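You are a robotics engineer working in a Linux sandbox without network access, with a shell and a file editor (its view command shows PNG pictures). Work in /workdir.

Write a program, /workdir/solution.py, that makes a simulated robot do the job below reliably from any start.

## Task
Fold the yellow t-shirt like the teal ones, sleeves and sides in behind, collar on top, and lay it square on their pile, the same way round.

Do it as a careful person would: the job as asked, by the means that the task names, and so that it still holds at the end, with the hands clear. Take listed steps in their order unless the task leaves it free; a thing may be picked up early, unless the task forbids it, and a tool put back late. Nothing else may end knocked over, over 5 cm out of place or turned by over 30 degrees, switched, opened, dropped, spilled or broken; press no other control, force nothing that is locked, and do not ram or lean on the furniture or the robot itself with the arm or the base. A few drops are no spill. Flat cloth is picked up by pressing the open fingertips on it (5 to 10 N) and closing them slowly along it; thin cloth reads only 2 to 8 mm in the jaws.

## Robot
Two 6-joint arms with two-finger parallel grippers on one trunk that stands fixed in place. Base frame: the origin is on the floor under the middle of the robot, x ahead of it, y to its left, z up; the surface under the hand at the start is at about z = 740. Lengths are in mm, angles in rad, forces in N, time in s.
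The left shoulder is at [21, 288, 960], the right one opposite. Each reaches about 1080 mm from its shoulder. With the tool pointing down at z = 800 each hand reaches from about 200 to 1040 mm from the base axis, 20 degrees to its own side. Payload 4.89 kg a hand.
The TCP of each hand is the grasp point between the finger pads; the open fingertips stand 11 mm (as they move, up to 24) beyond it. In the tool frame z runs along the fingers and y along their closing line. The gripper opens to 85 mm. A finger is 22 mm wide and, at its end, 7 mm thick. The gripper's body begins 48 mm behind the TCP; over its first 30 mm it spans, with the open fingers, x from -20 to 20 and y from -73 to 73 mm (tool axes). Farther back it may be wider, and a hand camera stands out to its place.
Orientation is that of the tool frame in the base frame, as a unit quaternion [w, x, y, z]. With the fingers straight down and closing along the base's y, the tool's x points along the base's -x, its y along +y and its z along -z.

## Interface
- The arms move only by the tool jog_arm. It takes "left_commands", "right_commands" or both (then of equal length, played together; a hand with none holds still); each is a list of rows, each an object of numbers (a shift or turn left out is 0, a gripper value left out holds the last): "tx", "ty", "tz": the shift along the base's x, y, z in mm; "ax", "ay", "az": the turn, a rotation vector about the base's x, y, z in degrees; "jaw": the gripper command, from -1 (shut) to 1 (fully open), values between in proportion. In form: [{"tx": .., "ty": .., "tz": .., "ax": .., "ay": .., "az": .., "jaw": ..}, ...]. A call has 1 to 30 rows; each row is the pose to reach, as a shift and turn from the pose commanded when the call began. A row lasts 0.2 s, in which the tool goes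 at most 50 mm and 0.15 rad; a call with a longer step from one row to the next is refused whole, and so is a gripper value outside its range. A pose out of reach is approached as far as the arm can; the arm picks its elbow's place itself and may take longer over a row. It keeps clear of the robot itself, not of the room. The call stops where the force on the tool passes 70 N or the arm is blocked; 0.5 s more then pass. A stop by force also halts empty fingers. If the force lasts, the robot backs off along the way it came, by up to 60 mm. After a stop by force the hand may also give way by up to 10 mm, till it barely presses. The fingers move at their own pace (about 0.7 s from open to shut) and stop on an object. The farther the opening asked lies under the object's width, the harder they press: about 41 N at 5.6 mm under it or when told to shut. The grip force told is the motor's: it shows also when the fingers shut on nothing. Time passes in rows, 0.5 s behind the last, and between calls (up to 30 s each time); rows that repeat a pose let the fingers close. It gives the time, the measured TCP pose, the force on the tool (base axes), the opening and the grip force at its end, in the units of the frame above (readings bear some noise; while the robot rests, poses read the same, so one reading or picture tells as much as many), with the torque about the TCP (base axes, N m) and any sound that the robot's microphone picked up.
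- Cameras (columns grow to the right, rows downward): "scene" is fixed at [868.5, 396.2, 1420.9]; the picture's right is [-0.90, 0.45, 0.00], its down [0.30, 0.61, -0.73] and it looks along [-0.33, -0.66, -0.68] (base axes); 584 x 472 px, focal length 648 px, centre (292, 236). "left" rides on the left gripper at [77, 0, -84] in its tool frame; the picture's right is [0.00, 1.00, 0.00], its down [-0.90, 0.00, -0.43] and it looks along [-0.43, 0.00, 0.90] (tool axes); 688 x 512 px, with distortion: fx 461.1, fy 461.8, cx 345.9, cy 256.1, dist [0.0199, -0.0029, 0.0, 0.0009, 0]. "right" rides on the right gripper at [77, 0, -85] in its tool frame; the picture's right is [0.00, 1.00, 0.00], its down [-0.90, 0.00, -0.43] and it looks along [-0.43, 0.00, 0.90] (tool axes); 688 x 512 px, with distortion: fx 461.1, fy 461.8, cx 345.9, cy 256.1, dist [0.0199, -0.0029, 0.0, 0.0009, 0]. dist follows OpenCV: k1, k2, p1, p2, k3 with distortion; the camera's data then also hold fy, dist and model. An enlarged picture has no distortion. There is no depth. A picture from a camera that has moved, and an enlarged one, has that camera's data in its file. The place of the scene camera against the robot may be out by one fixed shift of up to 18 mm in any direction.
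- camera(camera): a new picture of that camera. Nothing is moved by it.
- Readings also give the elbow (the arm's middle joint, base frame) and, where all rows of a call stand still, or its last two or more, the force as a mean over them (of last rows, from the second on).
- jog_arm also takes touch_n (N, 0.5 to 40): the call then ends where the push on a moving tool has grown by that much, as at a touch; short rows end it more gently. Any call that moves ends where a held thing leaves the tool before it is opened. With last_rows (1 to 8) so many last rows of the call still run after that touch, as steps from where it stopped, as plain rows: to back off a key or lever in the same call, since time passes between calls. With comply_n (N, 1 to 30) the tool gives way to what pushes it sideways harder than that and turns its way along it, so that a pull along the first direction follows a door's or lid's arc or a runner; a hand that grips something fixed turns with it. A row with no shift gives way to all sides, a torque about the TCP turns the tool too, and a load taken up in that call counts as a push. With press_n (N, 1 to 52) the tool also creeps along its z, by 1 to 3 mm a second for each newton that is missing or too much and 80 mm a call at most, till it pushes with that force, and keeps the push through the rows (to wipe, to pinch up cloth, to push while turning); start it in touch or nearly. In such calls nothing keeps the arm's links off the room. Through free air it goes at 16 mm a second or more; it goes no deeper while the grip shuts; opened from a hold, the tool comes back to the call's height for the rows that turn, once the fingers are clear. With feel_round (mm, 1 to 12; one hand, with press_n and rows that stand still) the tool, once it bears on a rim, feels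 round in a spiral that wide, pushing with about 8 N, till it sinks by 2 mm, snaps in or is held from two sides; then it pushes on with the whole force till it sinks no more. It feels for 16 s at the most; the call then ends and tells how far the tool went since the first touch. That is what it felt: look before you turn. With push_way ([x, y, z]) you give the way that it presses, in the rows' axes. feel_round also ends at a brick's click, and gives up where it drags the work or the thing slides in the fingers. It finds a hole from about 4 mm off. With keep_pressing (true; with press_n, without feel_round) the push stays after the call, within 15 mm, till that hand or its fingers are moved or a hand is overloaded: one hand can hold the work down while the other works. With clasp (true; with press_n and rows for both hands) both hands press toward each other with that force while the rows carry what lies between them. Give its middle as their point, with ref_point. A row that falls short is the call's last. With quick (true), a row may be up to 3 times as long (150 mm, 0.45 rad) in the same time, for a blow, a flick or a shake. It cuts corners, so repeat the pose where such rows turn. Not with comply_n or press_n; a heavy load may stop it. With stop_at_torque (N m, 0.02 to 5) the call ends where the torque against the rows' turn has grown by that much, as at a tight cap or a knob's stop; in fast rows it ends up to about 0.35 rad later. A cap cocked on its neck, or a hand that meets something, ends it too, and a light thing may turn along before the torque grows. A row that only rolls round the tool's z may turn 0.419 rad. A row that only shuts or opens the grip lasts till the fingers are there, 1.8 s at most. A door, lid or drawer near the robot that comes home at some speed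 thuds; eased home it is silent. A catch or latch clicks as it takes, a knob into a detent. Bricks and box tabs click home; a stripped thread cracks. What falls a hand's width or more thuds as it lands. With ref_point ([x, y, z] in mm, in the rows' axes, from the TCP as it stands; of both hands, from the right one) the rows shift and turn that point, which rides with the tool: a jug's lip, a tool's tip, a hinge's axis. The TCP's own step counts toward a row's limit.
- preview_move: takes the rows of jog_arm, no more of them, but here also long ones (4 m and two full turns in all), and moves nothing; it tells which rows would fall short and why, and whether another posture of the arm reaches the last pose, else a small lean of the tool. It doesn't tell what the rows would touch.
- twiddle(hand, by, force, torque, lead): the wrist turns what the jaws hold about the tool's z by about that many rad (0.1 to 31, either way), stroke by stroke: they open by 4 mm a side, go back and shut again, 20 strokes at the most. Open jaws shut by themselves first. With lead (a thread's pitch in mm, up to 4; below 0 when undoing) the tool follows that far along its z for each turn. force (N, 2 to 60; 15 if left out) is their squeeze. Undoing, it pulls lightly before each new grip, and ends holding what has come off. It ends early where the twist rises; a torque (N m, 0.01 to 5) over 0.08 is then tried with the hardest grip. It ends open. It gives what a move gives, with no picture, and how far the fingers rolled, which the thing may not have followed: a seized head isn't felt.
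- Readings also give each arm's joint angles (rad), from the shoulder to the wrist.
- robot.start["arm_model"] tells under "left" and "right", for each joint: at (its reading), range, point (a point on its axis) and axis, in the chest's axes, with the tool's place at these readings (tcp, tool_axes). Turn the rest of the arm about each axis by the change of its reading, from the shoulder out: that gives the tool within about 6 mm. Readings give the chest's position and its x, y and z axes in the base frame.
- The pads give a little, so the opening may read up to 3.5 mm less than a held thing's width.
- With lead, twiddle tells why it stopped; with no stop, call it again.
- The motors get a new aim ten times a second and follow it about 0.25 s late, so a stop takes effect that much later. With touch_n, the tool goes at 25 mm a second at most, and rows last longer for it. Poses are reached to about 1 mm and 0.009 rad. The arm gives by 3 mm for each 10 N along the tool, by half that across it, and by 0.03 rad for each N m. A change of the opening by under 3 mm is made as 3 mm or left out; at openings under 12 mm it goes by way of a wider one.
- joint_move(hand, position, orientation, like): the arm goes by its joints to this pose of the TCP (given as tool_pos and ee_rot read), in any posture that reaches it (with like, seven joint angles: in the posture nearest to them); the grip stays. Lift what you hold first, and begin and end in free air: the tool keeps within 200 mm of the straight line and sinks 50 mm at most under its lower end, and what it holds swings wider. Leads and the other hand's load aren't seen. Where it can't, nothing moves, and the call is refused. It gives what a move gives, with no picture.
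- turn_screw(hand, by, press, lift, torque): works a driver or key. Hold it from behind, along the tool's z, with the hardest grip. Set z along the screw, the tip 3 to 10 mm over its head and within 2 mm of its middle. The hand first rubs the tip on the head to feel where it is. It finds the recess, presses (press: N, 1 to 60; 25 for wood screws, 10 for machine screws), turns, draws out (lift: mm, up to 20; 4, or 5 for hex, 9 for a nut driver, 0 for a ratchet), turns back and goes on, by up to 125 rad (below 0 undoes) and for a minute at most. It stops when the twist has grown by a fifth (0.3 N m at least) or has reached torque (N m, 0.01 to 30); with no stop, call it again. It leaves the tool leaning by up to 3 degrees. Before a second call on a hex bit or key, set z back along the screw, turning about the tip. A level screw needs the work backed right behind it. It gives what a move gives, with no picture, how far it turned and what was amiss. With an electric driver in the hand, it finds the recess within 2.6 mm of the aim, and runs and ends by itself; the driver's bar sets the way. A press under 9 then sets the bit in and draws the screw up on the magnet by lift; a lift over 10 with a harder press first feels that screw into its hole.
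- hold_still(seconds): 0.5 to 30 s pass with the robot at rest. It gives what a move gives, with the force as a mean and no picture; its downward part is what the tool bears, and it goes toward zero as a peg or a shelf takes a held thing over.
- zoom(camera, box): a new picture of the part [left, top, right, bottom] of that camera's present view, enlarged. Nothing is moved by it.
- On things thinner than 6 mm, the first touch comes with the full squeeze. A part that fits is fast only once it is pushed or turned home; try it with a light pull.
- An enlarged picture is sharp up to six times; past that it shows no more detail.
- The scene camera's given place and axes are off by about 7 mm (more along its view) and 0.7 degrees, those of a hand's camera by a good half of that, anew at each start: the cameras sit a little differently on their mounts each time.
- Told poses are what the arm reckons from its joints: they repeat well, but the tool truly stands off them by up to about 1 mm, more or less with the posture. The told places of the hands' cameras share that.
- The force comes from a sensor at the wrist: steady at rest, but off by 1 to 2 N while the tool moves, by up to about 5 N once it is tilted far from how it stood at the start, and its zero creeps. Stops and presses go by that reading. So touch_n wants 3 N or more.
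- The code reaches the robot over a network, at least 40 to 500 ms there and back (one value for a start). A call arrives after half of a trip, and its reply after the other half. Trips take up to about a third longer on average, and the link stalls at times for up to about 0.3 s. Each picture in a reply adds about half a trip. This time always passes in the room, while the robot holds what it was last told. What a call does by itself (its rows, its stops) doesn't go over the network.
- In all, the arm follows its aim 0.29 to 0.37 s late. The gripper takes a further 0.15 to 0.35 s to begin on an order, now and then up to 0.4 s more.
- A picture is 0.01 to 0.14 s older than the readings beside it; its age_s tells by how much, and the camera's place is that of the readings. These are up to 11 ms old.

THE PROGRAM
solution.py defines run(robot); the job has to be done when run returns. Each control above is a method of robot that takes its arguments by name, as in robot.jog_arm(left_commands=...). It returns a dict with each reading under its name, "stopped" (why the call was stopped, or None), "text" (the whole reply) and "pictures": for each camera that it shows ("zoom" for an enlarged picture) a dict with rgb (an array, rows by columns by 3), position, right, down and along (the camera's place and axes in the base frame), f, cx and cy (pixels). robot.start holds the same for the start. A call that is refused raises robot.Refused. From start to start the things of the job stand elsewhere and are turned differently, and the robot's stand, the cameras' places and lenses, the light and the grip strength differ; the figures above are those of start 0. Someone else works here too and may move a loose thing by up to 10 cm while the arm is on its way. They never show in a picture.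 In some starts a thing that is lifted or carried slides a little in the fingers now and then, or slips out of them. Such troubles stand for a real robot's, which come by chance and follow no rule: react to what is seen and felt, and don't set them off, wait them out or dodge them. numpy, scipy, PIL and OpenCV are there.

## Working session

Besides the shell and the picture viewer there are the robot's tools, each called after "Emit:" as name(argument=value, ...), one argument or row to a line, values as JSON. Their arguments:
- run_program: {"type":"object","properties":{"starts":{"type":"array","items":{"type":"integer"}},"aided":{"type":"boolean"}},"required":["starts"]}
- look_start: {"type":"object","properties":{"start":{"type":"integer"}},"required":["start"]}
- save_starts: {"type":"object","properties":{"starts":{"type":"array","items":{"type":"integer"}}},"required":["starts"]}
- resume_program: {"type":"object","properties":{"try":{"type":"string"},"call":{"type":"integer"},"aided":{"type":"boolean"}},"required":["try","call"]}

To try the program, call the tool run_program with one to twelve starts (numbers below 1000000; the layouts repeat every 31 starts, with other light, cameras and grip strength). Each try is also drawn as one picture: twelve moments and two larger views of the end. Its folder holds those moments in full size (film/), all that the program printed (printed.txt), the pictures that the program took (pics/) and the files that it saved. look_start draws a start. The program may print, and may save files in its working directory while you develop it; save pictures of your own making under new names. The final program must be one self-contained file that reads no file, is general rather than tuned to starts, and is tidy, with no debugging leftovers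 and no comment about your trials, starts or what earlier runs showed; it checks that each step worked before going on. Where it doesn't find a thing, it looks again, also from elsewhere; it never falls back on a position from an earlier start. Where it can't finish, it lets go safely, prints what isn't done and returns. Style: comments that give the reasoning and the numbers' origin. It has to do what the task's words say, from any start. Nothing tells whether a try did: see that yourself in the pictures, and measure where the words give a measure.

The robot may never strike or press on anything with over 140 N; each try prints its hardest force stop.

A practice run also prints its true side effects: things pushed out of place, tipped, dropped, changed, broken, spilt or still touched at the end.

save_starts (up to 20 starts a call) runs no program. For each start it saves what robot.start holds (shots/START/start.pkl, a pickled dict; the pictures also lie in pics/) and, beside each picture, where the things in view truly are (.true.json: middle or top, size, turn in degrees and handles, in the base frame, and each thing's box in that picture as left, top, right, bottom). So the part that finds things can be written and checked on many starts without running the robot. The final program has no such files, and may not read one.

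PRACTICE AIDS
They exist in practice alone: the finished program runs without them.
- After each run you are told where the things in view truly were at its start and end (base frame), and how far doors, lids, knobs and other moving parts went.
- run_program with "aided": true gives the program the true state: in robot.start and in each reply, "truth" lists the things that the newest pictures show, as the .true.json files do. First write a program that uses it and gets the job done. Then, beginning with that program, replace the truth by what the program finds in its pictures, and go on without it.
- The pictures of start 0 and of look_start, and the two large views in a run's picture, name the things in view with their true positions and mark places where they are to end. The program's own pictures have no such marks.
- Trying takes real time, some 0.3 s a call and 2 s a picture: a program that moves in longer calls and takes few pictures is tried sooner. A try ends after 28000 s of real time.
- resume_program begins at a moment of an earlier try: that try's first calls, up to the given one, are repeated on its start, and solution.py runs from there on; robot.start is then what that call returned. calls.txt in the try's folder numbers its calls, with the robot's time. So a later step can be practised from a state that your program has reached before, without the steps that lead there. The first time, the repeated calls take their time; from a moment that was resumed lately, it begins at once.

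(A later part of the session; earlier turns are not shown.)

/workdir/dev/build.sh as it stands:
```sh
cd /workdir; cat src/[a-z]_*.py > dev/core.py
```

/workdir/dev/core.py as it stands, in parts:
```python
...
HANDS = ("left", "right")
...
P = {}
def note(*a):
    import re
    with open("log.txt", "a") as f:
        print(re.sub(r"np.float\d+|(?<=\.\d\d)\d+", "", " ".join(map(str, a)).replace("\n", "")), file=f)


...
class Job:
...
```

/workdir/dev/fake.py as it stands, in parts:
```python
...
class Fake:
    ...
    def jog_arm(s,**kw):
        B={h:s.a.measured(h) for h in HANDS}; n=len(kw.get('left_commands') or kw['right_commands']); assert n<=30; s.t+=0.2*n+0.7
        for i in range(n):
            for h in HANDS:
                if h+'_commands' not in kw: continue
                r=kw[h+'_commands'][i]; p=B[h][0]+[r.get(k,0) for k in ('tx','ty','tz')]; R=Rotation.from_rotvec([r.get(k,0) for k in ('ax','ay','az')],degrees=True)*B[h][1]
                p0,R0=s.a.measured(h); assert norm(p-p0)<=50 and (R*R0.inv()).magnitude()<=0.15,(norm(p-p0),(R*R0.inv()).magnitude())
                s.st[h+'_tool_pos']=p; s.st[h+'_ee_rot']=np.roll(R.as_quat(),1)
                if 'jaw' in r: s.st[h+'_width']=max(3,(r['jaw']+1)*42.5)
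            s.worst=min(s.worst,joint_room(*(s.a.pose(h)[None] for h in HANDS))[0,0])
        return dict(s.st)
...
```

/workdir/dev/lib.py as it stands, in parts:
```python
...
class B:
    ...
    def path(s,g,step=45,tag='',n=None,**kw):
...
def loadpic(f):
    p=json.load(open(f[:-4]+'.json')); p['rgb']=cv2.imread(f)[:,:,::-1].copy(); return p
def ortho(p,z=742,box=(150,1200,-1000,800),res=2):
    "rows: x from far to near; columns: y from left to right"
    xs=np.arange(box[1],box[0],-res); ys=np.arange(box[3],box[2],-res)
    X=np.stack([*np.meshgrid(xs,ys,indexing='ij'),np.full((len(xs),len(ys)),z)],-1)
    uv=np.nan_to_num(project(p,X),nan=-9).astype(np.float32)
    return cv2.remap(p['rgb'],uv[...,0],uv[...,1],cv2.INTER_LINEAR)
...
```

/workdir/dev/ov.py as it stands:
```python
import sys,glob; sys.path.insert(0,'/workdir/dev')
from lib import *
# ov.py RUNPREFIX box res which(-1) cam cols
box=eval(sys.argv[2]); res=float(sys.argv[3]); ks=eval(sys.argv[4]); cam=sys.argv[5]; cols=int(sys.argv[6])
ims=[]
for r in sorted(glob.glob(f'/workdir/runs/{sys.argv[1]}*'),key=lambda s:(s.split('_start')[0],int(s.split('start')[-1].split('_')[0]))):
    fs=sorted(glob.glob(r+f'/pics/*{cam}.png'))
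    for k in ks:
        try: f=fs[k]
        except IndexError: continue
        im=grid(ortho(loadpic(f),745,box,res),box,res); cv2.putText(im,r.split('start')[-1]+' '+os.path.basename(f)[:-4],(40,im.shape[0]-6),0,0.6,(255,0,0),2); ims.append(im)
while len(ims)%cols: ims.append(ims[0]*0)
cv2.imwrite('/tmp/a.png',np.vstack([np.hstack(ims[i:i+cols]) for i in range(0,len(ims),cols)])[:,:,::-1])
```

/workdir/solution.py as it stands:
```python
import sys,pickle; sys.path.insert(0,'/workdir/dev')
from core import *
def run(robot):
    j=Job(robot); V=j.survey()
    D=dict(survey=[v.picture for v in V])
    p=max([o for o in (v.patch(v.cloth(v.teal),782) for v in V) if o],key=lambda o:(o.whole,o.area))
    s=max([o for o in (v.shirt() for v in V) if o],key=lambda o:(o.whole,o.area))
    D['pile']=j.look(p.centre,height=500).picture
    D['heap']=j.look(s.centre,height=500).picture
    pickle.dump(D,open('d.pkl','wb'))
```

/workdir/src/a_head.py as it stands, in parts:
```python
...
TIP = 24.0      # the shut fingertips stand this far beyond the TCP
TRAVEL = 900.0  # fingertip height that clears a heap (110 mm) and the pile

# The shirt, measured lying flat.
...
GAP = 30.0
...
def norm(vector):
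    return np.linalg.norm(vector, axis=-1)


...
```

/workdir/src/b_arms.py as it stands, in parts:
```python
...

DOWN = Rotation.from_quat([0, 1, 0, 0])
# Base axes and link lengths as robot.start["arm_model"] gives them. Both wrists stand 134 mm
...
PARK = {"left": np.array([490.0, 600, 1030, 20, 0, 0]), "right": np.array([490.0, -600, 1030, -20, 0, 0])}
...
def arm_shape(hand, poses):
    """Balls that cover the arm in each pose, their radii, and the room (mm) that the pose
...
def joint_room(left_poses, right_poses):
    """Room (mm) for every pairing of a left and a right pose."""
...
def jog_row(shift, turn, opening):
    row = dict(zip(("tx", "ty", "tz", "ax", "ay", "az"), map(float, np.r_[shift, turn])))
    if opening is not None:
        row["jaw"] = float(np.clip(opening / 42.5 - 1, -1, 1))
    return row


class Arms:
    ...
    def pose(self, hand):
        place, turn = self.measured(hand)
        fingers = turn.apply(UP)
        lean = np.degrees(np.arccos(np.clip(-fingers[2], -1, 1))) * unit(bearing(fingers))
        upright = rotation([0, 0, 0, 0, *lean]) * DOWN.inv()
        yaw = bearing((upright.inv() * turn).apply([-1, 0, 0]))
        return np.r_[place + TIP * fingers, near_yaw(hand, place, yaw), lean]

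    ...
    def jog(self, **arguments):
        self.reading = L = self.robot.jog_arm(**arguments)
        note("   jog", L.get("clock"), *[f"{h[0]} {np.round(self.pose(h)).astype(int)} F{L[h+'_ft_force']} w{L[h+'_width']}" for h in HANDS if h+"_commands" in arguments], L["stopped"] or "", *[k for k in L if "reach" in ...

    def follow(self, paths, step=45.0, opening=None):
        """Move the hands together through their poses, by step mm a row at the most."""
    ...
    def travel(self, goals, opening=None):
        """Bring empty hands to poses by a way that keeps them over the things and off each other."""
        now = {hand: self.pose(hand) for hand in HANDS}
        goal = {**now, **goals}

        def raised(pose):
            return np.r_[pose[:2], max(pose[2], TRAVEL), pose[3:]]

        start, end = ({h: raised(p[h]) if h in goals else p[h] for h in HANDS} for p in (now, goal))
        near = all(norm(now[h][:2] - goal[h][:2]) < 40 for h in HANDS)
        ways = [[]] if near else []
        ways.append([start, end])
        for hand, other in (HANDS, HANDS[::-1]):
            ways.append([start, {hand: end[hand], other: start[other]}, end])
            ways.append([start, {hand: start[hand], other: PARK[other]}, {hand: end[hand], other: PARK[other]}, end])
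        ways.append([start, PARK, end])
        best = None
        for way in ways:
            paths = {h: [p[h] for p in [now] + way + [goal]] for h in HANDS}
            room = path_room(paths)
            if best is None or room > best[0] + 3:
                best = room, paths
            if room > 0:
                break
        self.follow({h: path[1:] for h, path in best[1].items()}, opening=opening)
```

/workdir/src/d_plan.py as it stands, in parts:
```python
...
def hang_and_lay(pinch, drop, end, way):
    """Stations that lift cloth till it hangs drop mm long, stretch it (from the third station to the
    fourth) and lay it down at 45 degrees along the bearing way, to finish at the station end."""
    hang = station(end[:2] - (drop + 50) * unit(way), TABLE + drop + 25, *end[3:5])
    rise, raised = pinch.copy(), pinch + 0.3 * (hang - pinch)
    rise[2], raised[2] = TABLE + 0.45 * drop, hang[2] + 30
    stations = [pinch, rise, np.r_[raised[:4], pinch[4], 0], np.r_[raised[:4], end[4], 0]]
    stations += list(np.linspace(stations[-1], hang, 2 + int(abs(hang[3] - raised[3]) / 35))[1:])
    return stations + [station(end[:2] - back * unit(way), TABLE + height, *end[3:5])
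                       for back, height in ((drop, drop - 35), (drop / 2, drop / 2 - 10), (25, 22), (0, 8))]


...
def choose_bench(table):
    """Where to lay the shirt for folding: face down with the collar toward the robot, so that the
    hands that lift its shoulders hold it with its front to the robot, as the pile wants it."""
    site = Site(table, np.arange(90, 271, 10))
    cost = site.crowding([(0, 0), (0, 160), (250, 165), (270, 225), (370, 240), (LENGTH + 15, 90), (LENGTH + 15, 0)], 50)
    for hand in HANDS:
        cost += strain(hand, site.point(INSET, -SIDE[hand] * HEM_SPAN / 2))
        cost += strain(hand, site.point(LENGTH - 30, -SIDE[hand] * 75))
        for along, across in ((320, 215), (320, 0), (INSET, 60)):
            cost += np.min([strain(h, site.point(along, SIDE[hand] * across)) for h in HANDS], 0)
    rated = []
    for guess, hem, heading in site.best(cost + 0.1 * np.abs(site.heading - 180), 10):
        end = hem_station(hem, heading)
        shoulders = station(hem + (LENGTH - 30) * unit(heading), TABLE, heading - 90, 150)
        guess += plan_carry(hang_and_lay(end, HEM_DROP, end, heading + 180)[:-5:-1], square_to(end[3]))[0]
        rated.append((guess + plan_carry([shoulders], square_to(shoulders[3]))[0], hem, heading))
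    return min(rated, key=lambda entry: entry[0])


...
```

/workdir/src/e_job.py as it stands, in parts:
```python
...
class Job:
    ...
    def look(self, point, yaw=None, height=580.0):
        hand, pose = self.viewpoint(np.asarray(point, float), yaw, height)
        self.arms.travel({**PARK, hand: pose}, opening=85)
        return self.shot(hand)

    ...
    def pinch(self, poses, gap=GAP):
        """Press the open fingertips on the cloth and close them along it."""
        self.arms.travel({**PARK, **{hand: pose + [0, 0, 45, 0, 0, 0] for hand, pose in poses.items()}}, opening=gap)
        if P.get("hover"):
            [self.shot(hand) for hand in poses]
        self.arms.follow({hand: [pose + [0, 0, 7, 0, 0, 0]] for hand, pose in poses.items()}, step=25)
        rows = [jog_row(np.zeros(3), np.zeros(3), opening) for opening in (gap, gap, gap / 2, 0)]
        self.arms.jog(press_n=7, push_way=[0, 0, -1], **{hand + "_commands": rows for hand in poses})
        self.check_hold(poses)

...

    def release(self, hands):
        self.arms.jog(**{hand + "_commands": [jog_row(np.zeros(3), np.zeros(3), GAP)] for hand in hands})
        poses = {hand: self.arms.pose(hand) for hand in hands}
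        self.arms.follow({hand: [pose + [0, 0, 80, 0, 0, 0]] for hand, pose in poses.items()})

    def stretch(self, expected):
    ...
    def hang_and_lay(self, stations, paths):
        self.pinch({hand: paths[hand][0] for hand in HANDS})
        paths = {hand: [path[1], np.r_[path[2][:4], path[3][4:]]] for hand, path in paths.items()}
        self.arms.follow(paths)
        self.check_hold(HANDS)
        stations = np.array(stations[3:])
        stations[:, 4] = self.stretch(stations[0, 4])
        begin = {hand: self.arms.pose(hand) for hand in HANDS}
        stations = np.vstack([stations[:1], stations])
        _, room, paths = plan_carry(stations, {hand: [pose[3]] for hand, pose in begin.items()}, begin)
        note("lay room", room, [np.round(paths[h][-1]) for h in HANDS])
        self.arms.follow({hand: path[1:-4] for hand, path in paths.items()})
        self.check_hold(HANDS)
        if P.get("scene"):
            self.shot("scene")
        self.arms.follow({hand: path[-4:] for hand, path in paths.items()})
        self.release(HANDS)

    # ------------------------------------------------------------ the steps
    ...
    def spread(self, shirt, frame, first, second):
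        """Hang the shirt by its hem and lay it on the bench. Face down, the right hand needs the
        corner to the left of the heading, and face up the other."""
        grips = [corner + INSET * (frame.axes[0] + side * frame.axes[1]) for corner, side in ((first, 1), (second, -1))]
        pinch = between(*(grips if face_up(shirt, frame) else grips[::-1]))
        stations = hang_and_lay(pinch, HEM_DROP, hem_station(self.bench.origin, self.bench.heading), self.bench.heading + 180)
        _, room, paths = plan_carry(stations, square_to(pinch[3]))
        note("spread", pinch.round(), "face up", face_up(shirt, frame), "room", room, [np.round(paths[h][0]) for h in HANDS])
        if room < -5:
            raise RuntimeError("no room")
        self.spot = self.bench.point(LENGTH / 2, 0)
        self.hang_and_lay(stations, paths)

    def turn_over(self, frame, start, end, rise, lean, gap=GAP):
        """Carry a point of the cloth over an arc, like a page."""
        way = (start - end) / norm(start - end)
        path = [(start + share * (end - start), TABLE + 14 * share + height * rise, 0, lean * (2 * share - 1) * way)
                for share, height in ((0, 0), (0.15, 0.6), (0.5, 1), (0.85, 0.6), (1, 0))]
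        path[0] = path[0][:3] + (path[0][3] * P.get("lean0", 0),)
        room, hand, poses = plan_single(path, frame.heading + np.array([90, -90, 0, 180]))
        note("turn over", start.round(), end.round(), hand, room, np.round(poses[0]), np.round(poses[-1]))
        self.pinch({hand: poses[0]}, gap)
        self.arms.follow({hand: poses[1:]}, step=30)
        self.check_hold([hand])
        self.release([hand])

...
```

```bash
cd /workdir; sed -i 's/((first, 1), (second, -1))/((first, -1), (second, 1))/' src/e_job.py; sh dev/build.sh
python - <<'E'
s=open('/workdir/dev/fake.py').read()
s=s.replace("            s.worst=min(s.worst,joint_room(*(s.a.pose(h)[None] for h in HANDS))[0,0])","""            rm=joint_room(*(s.a.pose(h)[None] for h in HANDS))[0,0]; s.worst=min(s.worst,rm)
            if rm<-5:
                import traceback
                print('   LOW',round(rm),[f.name for f in traceback.extract_stack()[-6:-2]],i,n,[(np.round(s.a.pose(h)).astype(int).tolist(),round(arm_shape(h,s.a.pose(h)[None])[2][0])) for h in HANDS])""")
open('/workdir/dev/fake.py','w').write(s)
E
cd /tmp; python /workdir/dev/dry.py "[0,1,16,7]" 2>&1 | grep -E "LOW|worst"
```

```text
   LOW -7 ['open_heap', 'hang_and_lay', 'release', 'follow'] 1 2 [([358, -325, 828, 0, 0, 0], 105), ([802, -325, 828, 90, 0, 0], 130)]
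   LOW -18 ['find_shirt', 'look', 'travel', 'follow'] 0 24 [([358, -325, 864, 0, 0, 0], 97), ([802, -325, 864, 90, 0, 0], 130)]
   LOW -29 ['find_shirt', 'look', 'travel', 'follow'] 1 24 [([358, -325, 900, 0, 0, 0], 88), ([802, -325, 900, 90, 0, 0], 130)]
   LOW -21 ['find_shirt', 'look', 'travel', 'follow'] 2 24 [([364, -281, 906, 1, 0, 0], 123), ([792, -318, 914, 87, -1, 0], 137)]
0 worst -29 robot s 152 cpu 14
   LOW -10 ['find_shirt', 'look', 'travel', 'follow'] 0 26 [([268, -402, 864, -10, -10, -10], 87), ([706, -479, 864, -100, 0, 0], 150)]
   LOW -11 ['find_shirt', 'look', 'travel', 'follow'] 1 26 [([268, -402, 900, -10, -10, -10], 78), ([706, -479, 900, -100, 0, 0], 150)]
1 worst -11 robot s 156 cpu 13
   LOW -14 ['find_shirt', 'look', 'travel', 'follow'] 1 25 [([218, -305, 900, 0, -14, 0], 104), ([662, -305, 900, 90, 0, 0], 132)]
16 worst -14 robot s 151 cpu 11
   LOW -10 ['find_shirt', 'look', 'travel', 'follow'] 0 26 [([268, -402, 864, -10, -10, -10], 87), ([706, -479, 864, 80, 0, 0], 122)]
   LOW -11 ['find_shirt', 'look', 'travel', 'follow'] 1 26 [([268, -402, 900, -10, -10, -10], 78), ([706, -479, 900, 80, 0, 0], 122)]
7 worst -11 robot s 152 cpu 11
```

```bash
cd /workdir; python - <<'E'
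s=open('src/b_arms.py').read()
old=s[s.index("        def raised(pose):"):s.index("        best = None\n        for way in ways")]
new='''        ways = [[]] if all(norm(now[h][:2] - goal[h][:2]) < 40 for h in HANDS) else []
        for height in (TRAVEL, LOW_TRAVEL):
            start, end = ({h: np.r_[p[h][:2], max(p[h][2], height), p[h][3:]] for h in HANDS} for p in (now, goal))
            ways.append([start, end])
            for hand, other in (HANDS, HANDS[::-1]):
                ways.append([start, {hand: end[hand], other: start[other]}, end])
                ways.append([start, {hand: start[hand], other: PARK[other]}, {hand: end[hand], other: PARK[other]}, end])
            ways.append([start, PARK, end])
'''
s=s.replace(old,new)
open('src/b_arms.py','w').write(s)
s=open('src/a_head.py').read()
s=s.replace("TRAVEL = 900.0  # fingertip height that clears a heap (110 mm) and the pile","TRAVEL = 900.0  # fingertip height that clears a heap (110 mm)\nLOW_TRAVEL = 815.0  # and one that still clears the pile")
open('src/a_head.py','w').write(s)
s=open('src/d_plan.py').read()
s=s.replace("(25, 22), (0, 8))]","(25, 22), (0, 8), (0, 78))]").replace("[:-5:-1]","[-2:-6:-1]")
open('src/d_plan.py','w').write(s)
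s=open('src/e_job.py').read()
s=s.replace("path[1:-4]","path[1:-5]").replace('''path[-4:] for hand, path in paths.items()})
        self.release(HANDS)''','''path[-5:-1] for hand, path in paths.items()})
        self.release({hand: path[-1] for hand, path in paths.items()})''')
s=s.replace('''    def release(self, hands):
        self.arms.jog(**{hand + "_commands": [jog_row(np.zeros(3), np.zeros(3), GAP)] for hand in hands})
        poses = {hand: self.arms.pose(hand) for hand in hands}
        self.arms.follow({hand: [pose + [0, 0, 80, 0, 0, 0]] for hand, pose in poses.items()})
''','''    def release(self, clear):
        """Open the fingers and lift them to the given poses."""
        self.arms.jog(**{hand + "_commands": [jog_row(np.zeros(3), np.zeros(3), GAP)] for hand in clear})
        self.arms.follow({hand: [pose] for hand, pose in clear.items()})
''')
s=s.replace("self.release([hand])","self.release({hand: poses[-1] + 70 * LIFT})").replace('''        self.release(HANDS)
        self.look(''','''        self.release({hand: path[-1] + 70 * LIFT for hand, path in paths.items()})
        self.look(''').replace("pose + [0, 0, 45, 0, 0, 0]","pose + 45 * LIFT").replace("pose + [0, 0, 7, 0, 0, 0]","pose + 7 * LIFT")
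open('src/e_job.py','w').write(s)
s=open('src/b_arms.py').read()
s=s.replace("DOWN = Rotation","LIFT = np.array([0, 0, 1.0, 0, 0, 0])\nDOWN = Rotation")
open('src/b_arms.py','w').write(s)
E
sh dev/build.sh; cd /tmp; (python /workdir/dev/dry.py "[0,1,16,7,2,3]" 2>&1 | grep -E "LOW|worst|rror" > /tmp/o1 &  python /workdir/dev/dry.py "[4,8,9,10,11,17]" 2>&1 | grep -E "LOW|worst|rror" > /tmp/o2; wait); cat /tmp/o1 /tmp/o2
```

```text
0 worst 0 robot s 152 cpu 25
1 worst 4 robot s 156 cpu 24
16 worst 5 robot s 151 cpu 24
7 worst 8 robot s 152 cpu 25
2 worst 1 robot s 127 cpu 24
3 worst 4 robot s 154 cpu 22
4 worst 3 robot s 123 cpu 24
8 worst 8 robot s 127 cpu 21
9 worst 3 robot s 129 cpu 23
10 worst 1 robot s 153 cpu 25
11 worst 4 robot s 154 cpu 23
17 worst 10 robot s 152 cpu 25
```

```bash
cd /workdir; cat > dev/mk.sh <<'E'
# mk.sh 'VARIANTS dict' : dev solution with per-start parameters
cd /workdir; sh dev/build.sh; cp dev/core.py solution.py
cat >> solution.py <<X


def run(robot):
    import os, traceback
    n = int(os.getcwd().split('start')[-1].split('_')[0])
    V = $1
    P.update(V.get('all', {})); P.update(V.get(n, {}))
    note(P)
    try:
        Job(robot).run()
    except Exception:
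        note(traceback.format_exc().replace('\n', ' | '))
X
E
sh dev/mk.sh "{'all':dict(scene=1,each=1,hover=1),1:dict(lean=0),16:dict(sideways=1),7:dict(gap=20,sgap=20),2:dict(trail=45),3:dict(sleeve=(255,300)),4:dict(below=22,trail=30),8:dict(sideways=1,inside=10,lean0=1,pinchlean=32,trail=45)}"
```

```text
(no output)
```

Emit:
run_program(
  starts=[0,1,16,7,2,3,4,8],
  aided=true,
)

```text
start 0: the program ran to its end; ended at 40 s after 21 calls; force stops 0; side effects: gift tee is still touched; picture: runs/012_start0/film.png
truly, at the start (base frame, mm): yellow t-shirt middle [828.0, -100.0, 772.0], its own corners (two of the hem, then the upper outer ends) [[907.0, -106.0, 741.0], [834.0, -104.0, 741.0], [792.0, 5.0, 741.0], [871.0, -184.0, 741.0]], the middle of its top edge [748.0, -66.0, 745.0], 21% lying open; folded teal t-shirt middle [634.0, 206.0, 771.0], turned -97.0 degrees; folded teal t-shirt middle [640.0, 200.0, 750.0], turned -99.0 degrees
truly, at the end (base frame, mm): yellow t-shirt middle [830.0, -101.0, 769.0], its own corners (two of the hem, then the upper outer ends) [[907.0, -107.0, 741.0], [834.0, -104.0, 741.0], [788.0, 3.0, 745.0], [875.0, -193.0, 740.0]], the middle of its top edge [747.0, -66.0, 745.0], 21% lying open; folded teal t-shirt middle [634.0, 206.0, 771.0], turned -97.0 degrees

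start 1: the program ran to its end; ended at 60 s after 23 calls; force stops 0; side effects: gift tee is still touched; picture: runs/012_start1/film.png
truly, at the start (base frame, mm): yellow t-shirt middle [687.0, -143.0, 772.0], its own corners (two of the hem, then the upper outer ends) [[765.0, -130.0, 741.0], [694.0, -146.0, 741.0], [627.0, -51.0, 741.0], [750.0, -213.0, 741.0]], the middle of its top edge [601.0, -130.0, 745.0], 20% lying open; folded teal t-shirt middle [458.0, 144.0, 771.0], turned -74.0 degrees; folded teal t-shirt middle [465.0, 150.0, 750.0], turned -75.0 degrees
truly, at the end (base frame, mm): yellow t-shirt middle [507.0, 5.0, 856.0], its own corners (two of the hem, then the upper outer ends) [[615.0, -61.0, 742.0], [456.0, 101.0, 789.0], [460.0, 49.0, 1090.0], [596.0, -119.0, 741.0]], the middle of its top edge [455.0, 40.0, 856.0], 18% lying open; folded teal t-shirt middle [458.0, 144.0, 771.0], turned -74.0 degrees; folded teal t-shirt middle [465.0, 150.0, 750.0], turned -75.0 degrees

start 16: the program ran to its end; ended at 38 s after 21 calls; force stops 0; side effects: gift tee is still touched; picture: runs/012_start16/film.png
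truly, at the start (base frame, mm): yellow t-shirt middle [739.0, 19.0, 772.0], its own corners (two of the hem, then the upper outer ends) [[818.0, 27.0, 741.0], [746.0, 16.0, 741.0], [686.0, 115.0, 741.0], [798.0, -56.0, 741.0]], the middle of its top edge [655.0, 38.0, 745.0], 20% lying open; folded teal t-shirt middle [331.0, 213.0, 771.0], turned -89.0 degrees; folded teal t-shirt middle [339.0, 214.0, 750.0], turned -90.0 degrees
truly, at the end (base frame, mm): yellow t-shirt middle [741.0, 19.0, 769.0], its own corners (two of the hem, then the upper outer ends) [[818.0, 27.0, 741.0], [746.0, 16.0, 741.0], [682.0, 111.0, 745.0], [803.0, -63.0, 741.0]], the middle of its top edge [654.0, 37.0, 745.0], 21% lying open; folded teal t-shirt middle [339.0, 214.0, 750.0], turned -90.0 degrees; folded teal t-shirt middle [331.0, 213.0, 771.0], turned -89.0 degrees

start 7: the program ran to its end; ended at 37 s after 21 calls; force stops 0; side effects: gift tee is still touched; picture: runs/012_start7/film.png
truly, at the start (base frame, mm): yellow t-shirt middle [739.0, 98.0, 772.0], its own corners (two of the hem, then the upper outer ends) [[814.0, 73.0, 741.0], [744.0, 93.0, 741.0], [730.0, 208.0, 741.0], [761.0, 7.0, 741.0]], the middle of its top edge [669.0, 151.0, 745.0], 21% lying open; folded teal t-shirt middle [477.0, 267.0, 771.0], turned -81.0 degrees; folded teal t-shirt middle [485.0, 275.0, 750.0], turned -82.0 degrees
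truly, at the end (base frame, mm): yellow t-shirt middle [741.0, 98.0, 769.0], its own corners (two of the hem, then the upper outer ends) [[814.0, 73.0, 741.0], [744.0, 93.0, 741.0], [725.0, 206.0, 747.0], [761.0, 2.0, 740.0]], the middle of its top edge [669.0, 152.0, 745.0], 20% lying open; folded teal t-shirt middle [485.0, 275.0, 750.0], turned -82.0 degrees; folded teal t-shirt middle [477.0, 267.0, 771.0], turned -81.0 degrees

start 2: the program ran to its end; ended at 183 s after 70 calls; force stops 0; side effects: gift tee is still touched; picture: runs/012_start2/film.png
truly, at the start (base frame, mm): yellow t-shirt middle [746.0, -135.0, 772.0], its own corners (two of the hem, then the upper outer ends) [[824.0, -122.0, 741.0], [753.0, -138.0, 741.0], [687.0, -41.0, 741.0], [808.0, -206.0, 741.0]], the middle of its top edge [660.0, -120.0, 745.0], 20% lying open; folded teal t-shirt middle [383.0, 160.0, 771.0], turned -89.0 degrees; folded teal t-shirt middle [390.0, 161.0, 750.0], turned -90.0 degrees
truly, at the end (base frame, mm): yellow t-shirt middle [602.0, -224.0, 750.0], its own corners (two of the hem, then the upper outer ends) [[804.0, -110.0, 752.0], [822.0, -280.0, 744.0], [509.0, -233.0, 755.0], [515.0, -266.0, 779.0]], the middle of its top edge [415.0, -270.0, 742.0], 47% lying open

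start 3: the program ran to its end; ended at 49 s after 21 calls; force stops 0; side effects: gift tee is still touched; picture: runs/012_start3/film.png
truly, at the start (base frame, mm): yellow t-shirt middle [767.0, -94.0, 772.0], its own corners (two of the hem, then the upper outer ends) [[846.0, -89.0, 741.0], [774.0, -98.0, 741.0], [717.0, 4.0, 741.0], [823.0, -170.0, 741.0]], the middle of its top edge [683.0, -72.0, 745.0], 20% lying open; folded teal t-shirt middle [532.0, 175.0, 771.0], turned -88.0 degrees; folded teal t-shirt middle [541.0, 178.0, 750.0], turned -89.0 degrees
truly, at the end (base frame, mm): yellow t-shirt middle [769.0, -94.0, 770.0], its own corners (two of the hem, then the upper outer ends) [[846.0, -89.0, 741.0], [774.0, -97.0, 741.0], [720.0, 3.0, 747.0], [825.0, -175.0, 741.0]], the middle of its top edge [683.0, -72.0, 745.0], 20% lying open; folded teal t-shirt middle [532.0, 175.0, 771.0], turned -88.0 degrees; folded teal t-shirt middle [541.0, 178.0, 750.0], turned -89.0 degrees

start 4: the program ran to its end; ended at 40 s after 21 calls; force stops 0; side effects: gift tee is still touched; picture: runs/012_start4/film.png
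truly, at the start (base frame, mm): yellow t-shirt middle [758.0, -8.0, 772.0], its own corners (two of the hem, then the upper outer ends) [[836.0, 7.0, 741.0], [765.0, -10.0, 741.0], [696.0, 84.0, 741.0], [823.0, -77.0, 741.0]], the middle of its top edge [672.0, 4.0, 745.0], 20% lying open; folded teal t-shirt middle [399.0, 236.0, 750.0], turned -100.0 degrees
truly, at the end (base frame, mm): yellow t-shirt middle [760.0, -8.0, 770.0], its own corners (two of the hem, then the upper outer ends) [[836.0, 7.0, 741.0], [765.0, -10.0, 741.0], [695.0, 83.0, 747.0], [832.0, -87.0, 740.0]], the middle of its top edge [672.0, 4.0, 745.0], 21% lying open

start 8: the program ran to its end; ended at 46 s after 21 calls; force stops 0; side effects: gift tee is still touched; picture: runs/012_start8/film.png
truly, at the start (base frame, mm): yellow t-shirt middle [676.0, -106.0, 772.0], its own corners (two of the hem, then the upper outer ends) [[750.0, -78.0, 741.0], [683.0, -107.0, 741.0], [600.0, -26.0, 741.0], [751.0, -163.0, 741.0]], the middle of its top edge [589.0, -109.0, 745.0], 20% lying open; folded teal t-shirt middle [429.0, 145.0, 771.0], turned -123.0 degrees; folded teal t-shirt middle [433.0, 146.0, 750.0], turned -124.0 degrees
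truly, at the end (base frame, mm): yellow t-shirt middle [678.0, -105.0, 770.0], its own corners (two of the hem, then the upper outer ends) [[750.0, -78.0, 741.0], [683.0, -107.0, 741.0], [598.0, -27.0, 748.0], [756.0, -168.0, 740.0]], the middle of its top edge [589.0, -108.0, 745.0], 20% lying open; folded teal t-shirt middle [433.0, 146.0, 750.0], turned -124.0 degrees; folded teal t-shirt middle [429.0, 145.0, 771.0], turned -123.0 degrees
```

```bash
cd /workdir; for n in 0 16 7 3 4 8; do echo == $n; tail -4 runs/012_start$n/log.txt | cut -c1-220; done; echo; tail -n +8 runs/012_start1/log.txt | cut -c1-220; echo;  tail -n +8 runs/012_start2/log.txt | cut -c1-220
```

```text
== 0
   jog 34.5 l [787   4 785 -67   0   0] F[-0.1, 0.7, 0.2] w29.6 r [ 869 -190  785   23    0    0] F[0.3, -0.1, -0.2] w30.0 
   jog 36.5 l [787   3 747 -67   0   0] F[-0.5, 0.2, 1.0] w29.6 r [ 869 -188  747   23    0    0] F[-0.2, -0.3, 0.4] w30.0 
   jog 39.9 l [788   2 743 -67   0   0] F[-1.0, 1.3, 6.7] w3.5 r [ 869 -188  744   23    0    0] F[0.3, 1.6, 7.1] w0.0 
Traceback (most recent call last): |   File "solution.py", line 930, in run |     Job(robot).run() |     ~~~~~~~~~~~~~~^^ |   File "solution.py", line 915, in run |     self.open_heap(shirt) |     ~~~~~~~~~~~~~~^^^^^^^ |
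== 16
   jog 30.0 l [ 682  111  785 -146    0    0] F[0.4, 1.0, 0.5] w29.5 r [796 -58 785  34   0   0] F[-0.2, 0.0, 0.4] w30.0 
   jog 31.6 l [ 682  110  748 -146    0    0] F[-0.5, 0.1, 0.4] w29.5 r [797 -59 748  34   0   0] F[0.3, 0.0, 0.5] w30.0 
   jog 38.5 l [ 683  110  743 -146    0    0] F[0.7, -0.9, 6.9] w6.0 r [797 -58 745  34   0   0] F[0.2, 1.9, 6.0] w0.0 
Traceback (most recent call last): |   File "solution.py", line 930, in run |     Job(robot).run() |     ~~~~~~~~~~~~~~^^ |   File "solution.py", line 915, in run |     self.open_heap(shirt) |     ~~~~~~~~~~~~~~^^^^^^^ |
== 7
   jog 32.0 l [727 202 785 -80   0   0] F[-0.1, -0.5, 0.4] w30.0 r [762   0 785  10   0   0] F[-0.2, 0.3, -0.1] w29.6 
   jog 34.0 l [726 202 747 -80   0   0] F[-0.1, -0.2, 0.3] w30.0 r [761  -1 747  10   0   0] F[-0.8, 1.4, 1.4] w29.6 
   jog 37.2 l [726 201 744 -80   0   0] F[-0.7, -0.3, 6.7] w3.4 r [762   0 744  10   0   0] F[-1.1, 0.8, 7.0] w0.0 
Traceback (most recent call last): |   File "solution.py", line 930, in run |     Job(robot).run() |     ~~~~~~~~~~~~~~^^ |   File "solution.py", line 915, in run |     self.open_heap(shirt) |     ~~~~~~~~~~~~~~^^^^^^^ |
== 3
   jog 37.9 l [720   4 785 -57   0   0] F[0.3, -1.3, -0.3] w30.3 r [ 833 -174  785   32    0    0] F[0.8, -0.6, 0.6] w29.6 
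   jog 40.8 l [719   6 747 -58   0   0] F[0.3, -1.1, 0.6] w30.3 r [ 831 -173  747   32    0    0] F[0.6, -0.3, 0.7] w29.6 
   jog 48.4 l [719   4 744 -58   0   0] F[-2.3, -1.5, 8.2] w4.4 r [ 832 -173  744   33    0    0] F[0.0, 1.3, 6.8] w0.0 
Traceback (most recent call last): |   File "solution.py", line 930, in run |     Job(robot).run() |     ~~~~~~~~~~~~~~^^ |   File "solution.py", line 915, in run |     self.open_heap(shirt) |     ~~~~~~~~~~~~~~^^^^^^^ |
== 4
   jog 31.3 l [695  83 785 -51   0   0] F[-0.3, -0.3, 0.2] w30.4 r [827 -81 786  39   0   0] F[0.8, 0.3, -0.3] w30.4 
   jog 32.9 l [695  84 747 -51   0   0] F[0.2, -0.7, 0.6] w30.4 r [827 -81 747  39   0   0] F[0.4, -0.4, 1.0] w30.4 
   jog 40.0 l [695  83 744 -51   0   0] F[-1.5, -1.0, 6.6] w4.3 r [827 -81 744  39   0   0] F[-1.2, 1.4, 7.1] w0.0 
Traceback (most recent call last): |   File "solution.py", line 930, in run |     Job(robot).run() |     ~~~~~~~~~~~~~~^^ |   File "solution.py", line 915, in run |     self.open_heap(shirt) |     ~~~~~~~~~~~~~~^^^^^^^ |
== 8
   jog 36.0 l [601 -27 784 -41   0   0] F[-0.3, -0.2, -0.1] w29.6 r [ 758 -166  785 -131    0    0] F[0.2, 0.4, -0.3] w30.0 
   jog 38.1 l [600 -28 747 -41   0   0] F[-0.3, 0.1, 0.7] w30.0 r [ 757 -166  748 -131    0    0] F[0.1, 0.4, 0.8] w30.0 
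   jog 45.4 l [600 -28 744 -41   0   0] F[-1.1, -1.4, 7.1] w5.9 r [ 757 -165  744 -131    0    0] F[-0.9, 0.4, 6.2] w0.0 
Traceback (most recent call last): |   File "solution.py", line 930, in run |     Job(robot).run() |     ~~~~~~~~~~~~~~^^ |   File "solution.py", line 915, in run |     self.open_heap(shirt) |     ~~~~~~~~~~~~~~^^^^^^^ |

pile [453.82 139.71] 16.99 216.86 178.88
   jog 27.8 l [ 490  601 1030   20    0    0] F[-0.6, -0.3, 1.2] w85.1 r [ 645 -163 1200   23  -10   -4] F[-0.4, -0.8, -0.2] w85.1 
shirt [ 686. -143.] 27523 True
open [625.98 -58.31] [ 754.50 -219.41] room 17.92 to [ 580. -100.] -100.0 [array([626., -58., 740., -51.,   0.,  -0.]), array([ 755., -219.,  740., -141.,   -0.,   -0.])]
   jog 39.5 l [626 -59 785 -51   0   0] F[0.0, -0.2, 1.6] w30.4 r [ 755 -220  785 -141    0    0] F[0.0, -0.1, 0.4] w30.0 
   jog 42.2 l [626 -58 747 -51   0   0] F[-0.3, 0.3, 0.9] w30.4 r [ 755 -219  748 -141    0    0] F[-0.2, -0.3, 0.6] w30.0 
   jog 49.9 l [626 -59 744 -51   0   0] F[-0.4, -0.1, 6.4] w6.1 r [ 755 -219  744 -141    0    0] F[-0.9, 1.5, 7.7] w1.1 
   jog 52.5 l [ 579  -49 1086  -39    0    0] F[-0.4, 1.1, -0.3] w5.3 r [ 739 -181 1086 -129    0    0] F[-0.2, 0.1, -0.4] w1.1 
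   jog 59.4 l [ 463   45 1086  -39    0    0] F[0.0, 0.2, 0.3] w4.9 r [ 854 -276 1087 -129    0    0] F[-0.2, 0.0, -1.0] w0.0 stopped in row 10 (right hand): the held thing left the tool; the commanded pose is now the me
Traceback (most recent call last): |   File "solution.py", line 930, in run |     Job(robot).run() |     ~~~~~~~~~~~~~~^^ |   File "solution.py", line 915, in run |     self.open_heap(shirt) |     ~~~~~~~~~~~~~~^^^^^^^ |

pile [376.58 164.90] 1.45 219.36 180.99
   jog 27.3 l [ 490  600 1030   20    0    0] F[-0.5, -0.5, 0.5] w85.1 r [ 648 -178 1206   22   -4   -2] F[-0.3, 0.2, -0.1] w85.1 
shirt [ 751. -125.] 28948 True
open [690.52 -37.59] [ 819.15 -203.83] room 15.26 to [ 560. -120.] -100.0 [array([691., -38., 740., -52.,   0.,  -0.]), array([ 819., -204.,  740., -142.,   -0.,   -0.])]
   jog 38.7 l [690 -38 785 -52   0   0] F[-0.2, 0.1, 0.3] w29.7 r [ 820 -204  785 -142    0    0] F[-0.1, -0.5, 0.4] w29.9 
   jog 41.2 l [690 -38 747 -52   0   0] F[-0.5, -0.2, 0.6] w29.7 r [ 819 -204  747 -142    0    0] F[0.6, -0.5, 0.9] w29.9 
   jog 44.8 l [691 -38 742 -52   0   0] F[-1.6, -0.1, 6.3] w2.4 r [ 819 -203  745 -142    0    1] F[-0.3, 1.4, 7.6] w2.0 
   jog 47.6 l [ 617  -41 1087  -39    0    0] F[-0.1, -0.3, -0.6] w2.4 r [ 779 -177 1087 -130   10    9] F[0.4, 0.0, 0.5] w1.5 
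   jog 53.9 l [ 524   38 1087  -39    0    0] F[2.0, -2.3, -0.6] w2.4 r [ 874 -255 1086 -130   10   10] F[-2.0, 2.1, -0.3] w1.5 stopped in row 9 (left hand): the force on the tool changed by as much as was asked; the com
stretch 211.03 456.14
lay room 24.50 [array([ 296., -383.,  818.,  -10.,  -10.,  -10.]), array([ 718., -458.,  818., -100.,   -0.,   -0.])]
   jog 56.2 l [ 355  -43 1060  -10    0    0] F[0.4, -0.6, -0.2] w2.4 r [ 778 -118 1061 -100    0    0] F[-0.6, -0.1, 0.2] w1.5 
   jog 60.2 l [ 296 -383  748  -10  -10  -10] F[-0.7, -0.1, 1.0] w2.4 r [ 718 -458  748 -100    0    0] F[-0.2, 0.4, 0.3] w1.5 
   jog 61.8 l [ 296 -383  749  -10  -10  -10] F[-1.2, 0.3, 1.0] w30.4 r [ 718 -457  748 -100    0    0] F[0.2, 0.4, 0.3] w29.7 
   jog 63.2 l [ 296 -383  817  -10  -10  -10] F[-1.1, -0.1, 0.8] w30.4 r [ 718 -458  818 -100    0    0] F[0.4, 0.2, 0.3] w29.7 
   jog 69.5 l [ 490  600 1031   20    0    0] F[-0.2, -0.8, 0.0] w84.7 r [ 582 -252 1191   18  -22   -7] F[0.0, 0.4, 0.5] w84.7 
   jog 72.6 l [ 490  600 1030   20    0    0] F[-0.2, -0.4, 0.3] w84.7 r [ 611 -283 1190   14  -22   -5] F[-0.2, 0.7, 0.7] w84.7 
shirt [ 564. -295.] 88652 False
hem? [ 716. -452.] [ 732. -182.] {'bow': (38.96), 'width': (270.25), 'seam': (0.02), 'flaw': (89.47)} [[132.0, 113.0, 69.0], [143.0, 150.0, 153.0]]
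hem? [ 732. -182.] [ 427. -142.] {'bow': (6.79), 'width': (307.35), 'seam': (0.14), 'flaw': (13.62)} [[162.0, 165.0, 166.0], [155.0, 156.0, 155.0]]
spread [ 577. -180.  740.   -8.  271.    0.] face up True room 13.71 [array([ 712., -198.,  740.,   -8.,    0.,   -0.]), array([ 443., -162.,  740.,   -8.,    0.,   -0.])]
   jog 80.1 l [ 711 -198  785   -8    0    0] F[-0.3, -0.3, 0.3] w29.7 r [ 443 -162  785   -8    0    0] F[0.4, 0.0, 0.7] w29.9 
   jog 82.6 l [ 712 -197  747   -8    0    0] F[-0.7, 0.1, 0.2] w29.7 r [ 442 -162  747   -8    0    0] F[0.3, -0.1, 0.1] w29.9 
   jog 90.0 l [ 712 -198  741   -8    0    0] F[0.1, -0.5, 7.6] w2.9 r [ 443 -162  742   -8    0    0] F[0.1, -1.5, 7.4] w5.9 
   jog 93.4 l [ 632 -147 1198   25   10  -10] F[-1.4, -0.5, 0.2] w2.4 r [ 386 -261 1199   25    0    0] F[0.0, 0.0, -0.2] w5.3 
   jog 95.7 l [ 652 -138 1198   25    9  -10] F[-4.4, -2.0, -0.1] w2.4 r [ 365 -271 1199   25    0    0] F[3.3, 1.6, 0.0] w5.3 stopped in row 3 (left hand): the force on the tool changed by as much as was asked; the comm
stretch 271.89 316.61
lay room 10.68 [array([777., -41., 818., 100.,  -0.,  -0.]), array([ 827., -325.,  818.,  100.,   -0.,   -0.])]
   jog 100.2 l [ 328 -119 1173  100    0    0] F[-0.5, -0.7, -0.4] w2.4 r [ 377 -405 1172  100    0    0] F[-0.3, 0.1, 0.1] w3.5 
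   jog 104.9 l [777 -41 749 100   0   0] F[-0.6, -0.5, 1.2] w2.4 r [ 827 -325  748  101    0    0] F[1.1, 0.2, 2.4] w3.3 
   jog 106.5 l [777 -41 748 100   0   0] F[-0.3, -0.2, 0.3] w30.4 r [ 827 -325  748  101    0    0] F[-0.1, 0.1, 0.2] w30.4 
   jog 107.9 l [777 -41 817 100   0   0] F[-0.5, -0.5, 0.0] w30.4 r [ 827 -325  817  100    0    0] F[-0.2, -0.2, 0.0] w30.4 
   jog 112.7 l [ 490  600 1031   20    0    0] F[-0.6, -0.4, 0.0] w84.7 r [ 614 -216 1195   20  -15   -6] F[0.1, 0.0, 0.0] w85.1 
shirt [ 622. -215.] 144874 True
hem? [ 620. -417.] [ 862. -326.] {'bow': (36.59), 'width': (259.01), 'seam': (0.01), 'flaw': (122.75)} [[245.0, 262.0, 278.0], [142.0, 149.0, 159.0]]
hem? [ 862. -326.] [801. -23.] {'bow': (4.12), 'width': (309.32), 'seam': (0.14), 'flaw': (9.43)} [[160.0, 159.0, 159.0], [160.0, 160.0, 162.0]]
hem? [801. -23.] [541. -26.] {'bow': (37.78), 'width': (260.76), 'seam': (0.02), 'flaw': (119.06)} [[146.0, 155.0, 163.0], [244.0, 253.0, 262.0]]
hem? [461.  -0.] [ 418. -313.] {'bow': (31.33), 'width': (315.20), 'seam': (0.04), 'flaw': (91.70)} [[143.0, 111.0, 127.0], [216.0, 262.0, 300.0]]
hem? [ 400. -219.] [ 550. -476.] {'bow': (31.21), 'width': (298.09), 'seam': (0.04), 'flaw': (95.27)} [[214.0, 269.0, 307.0], [140.0, 101.0, 118.0]]
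body [321. 321. 320. 320. 320. 319. 320. 320. 320. 320. 320. 320. 320. 321. 321. 321. 321. 320. 320. 321.] 432.50 144873.98
turn over [ 556. -456.] [ 508. -199.] right 29.71 [ 556. -456.  740.  101.   -0.    0.] [ 508. -199.  754.  101.    8.  -44.]
   jog 118.2 l [ 490  600 1030   20    0    0] F[-0.3, -0.8, 0.6] w29.9 r [ 556 -456  785  101    0    0] F[0.8, -0.3, 0.1] w29.9 
   jog 120.3 r [ 556 -456  747  100    0    0] F[0.0, -0.2, 0.5] w29.9 
   jog 127.7 r [ 557 -456  743  100    0    0] F[0.8, -1.1, 5.8] w4.8 
   jog 131.5 r [ 508 -198  753  101    8  -45] F[-0.4, -1.4, 5.7] w3.3 
   jog 134.0 r [ 508 -198  754  101    9  -45] F[-0.1, 0.4, -0.1] w29.9 
   jog 135.4 r [ 506 -200  821  101    8  -44] F[-0.5, 0.4, -0.3] w29.9 
   jog 139.8 l [ 489  600 1030   20    0    0] F[-0.6, -0.4, 0.3] w85.1 r [ 625 -215 1195   11  -16   -3] F[-0.4, 0.5, 0.4] w85.1 
shirt [ 616. -169.] 104688 True
turn over [468. -19.] [ 515. -267.] right 29.71 [468. -19. 740. -79.   0.  -0.] [ 515. -267.  754.  -79.   -8.   44.]
   jog 145.9 l [ 490  600 1029   20    0    0] F[-0.6, -0.4, 0.1] w29.9 r [467 -19 785 -79   0   0] F[0.7, -0.6, 0.8] w30.4 
   jog 147.8 r [468 -19 748 -79   0   0] F[0.2, -0.4, 0.6] w30.4 
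   jog 151.2 r [468 -18 742 -79   0   0] F[-1.2, -0.4, 8.1] w3.3 
   jog 155.1 r [ 515 -267  754  -79   -8   45] F[-0.7, 3.3, 11.8] w3.3 
   jog 158.2 r [ 515 -267  756  -79   -8   46] F[0.7, 1.0, 2.1] w29.9 
   jog 160.0 r [ 514 -267  820  -79   -8   43] F[0.8, 0.4, 0.6] w29.9 
   jog 164.4 l [ 490  600 1031   20    0    0] F[-0.4, -0.3, 0.3] w84.7 r [ 618 -169 1194   10  -16   -3] F[0.3, 0.6, 0.7] w85.1 
shirt [ 631. -217.] 68327 True
   jog 167.0 l [ 490  600 1030   20    0    0] F[-0.5, -0.5, -0.3] w84.7 r [ 634 -216 1195   11  -16   -3] F[-0.1, 0.8, 0.7] w85.1 
shirt [ 631. -217.] 68163 True
edges [ 40. 126. 121. 115. 108. 103.  96.  88.  81.  74.  75.  75.  76.  78.  79.  80.  80.  79.  78.] [80. 81. 82. 83. 83. 83. 83. 82. 82. 81. 80. 79. 78. 75. 74. 74. 73. 74. 73.]
turn over [ 813. -206.] [ 816. -222.] right 45.0 [ 813. -206.  740.  -79.    0.   -0.] [ 816. -222.  754.  -79.   -0.    0.]
   jog 172.7 l [ 490  601 1029   20    0    0] F[-0.3, -0.3, -0.1] w29.9 r [ 813 -206  785  -79    0    0] F[-0.1, -0.5, 0.5] w29.9 
   jog 174.7 r [ 814 -206  747  -79    0    0] F[-0.2, 0.2, 0.8] w29.9 
   jog 182.7 r [ 814 -206  742  -79    0    0] F[-1.4, -0.4, 6.6] w0.0 
Traceback (most recent call last): |   File "solution.py", line 930, in run |     Job(robot).run() |     ~~~~~~~~~~~~~~^^ |   File "solution.py", line 919, in run |     self.stack(self.fold_sides(shirt, body), body) |   
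```

```bash
cd /workdir; ls runs/012_start0/pics | grep png; cat > /tmp/t.py <<'E'
import sys,glob,re; sys.path.insert(0,'/workdir/dev')
from lib import *
ims=[]
for n,(x,y,yaw) in {0:(869,-188,23),16:(797,-58,34),1:(755,-219,-141),2:(819,-203,-142)}.items():
    fs=sorted(glob.glob(f'/workdir/runs/012_start{n}/pics/*right.png')); 
    f=[f for f in fs if 17<=int(f.split('/')[-1][:3])<=21]
    for g in (fs[fs.index(f[0])-1] if 0 else f[0],f[-1]):
        p=loadpic(g); box=(x-70,x+70,y-70,y+70); im=ortho(p,744,box,0.35)[:400,:400].copy()
        a=np.radians(yaw); u=np.array([np.cos(a),np.sin(a)]); v=np.array([-u[1],u[0]])
        for s in (1,-1):
            q=np.array([[x,y]+i*11*u+s*j*v for i,j in ((1,15),(1,22),(-1,22),(-1,15))]); cv2.polylines(im,[np.round(np.c_[box[3]-q[:,1],box[1]-q[:,0]]/0.35).astype(np.int32)],True,(255,0,0))
        cv2.putText(im,f'{n} '+g[-13:],(5,15),0,0.5,(0,0,255)); ims.append(im)
cv2.imwrite('/tmp/a.png',np.vstack([np.hstack(ims[:4]),np.hstack(ims[4:])])[:,:,::-1])
E
python /tmp/t.py; python dev/ov.py 012_start2 "(300,950,-550,100)" 1.5 "[-8,-7,-6,-5,-4,-3,-2,-1]" right 4; cp /tmp/a.png /tmp/b.png; python /tmp/t.py
```

```text
000_left.png
000_right.png
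000_scene.png
002_left.png
003_right.png
006_left.png
007_right.png
009_left.png
010_right.png
013_left.png
014_right.png
017_left.png
019_right.png
023_left.png
024_right.pngTraceback (most recent call last):
  File "/tmp/t.py", line 7, in <module>
    for g in (fs[fs.index(f[0])-1] if 0 else f[0],f[-1]):
                                             ~^^^
IndexError: list index out of range
Traceback (most recent call last):
  File "/tmp/t.py", line 7, in <module>
    for g in (fs[fs.index(f[0])-1] if 0 else f[0],f[-1]):
                                             ~^^^
IndexError: list index out of range
```

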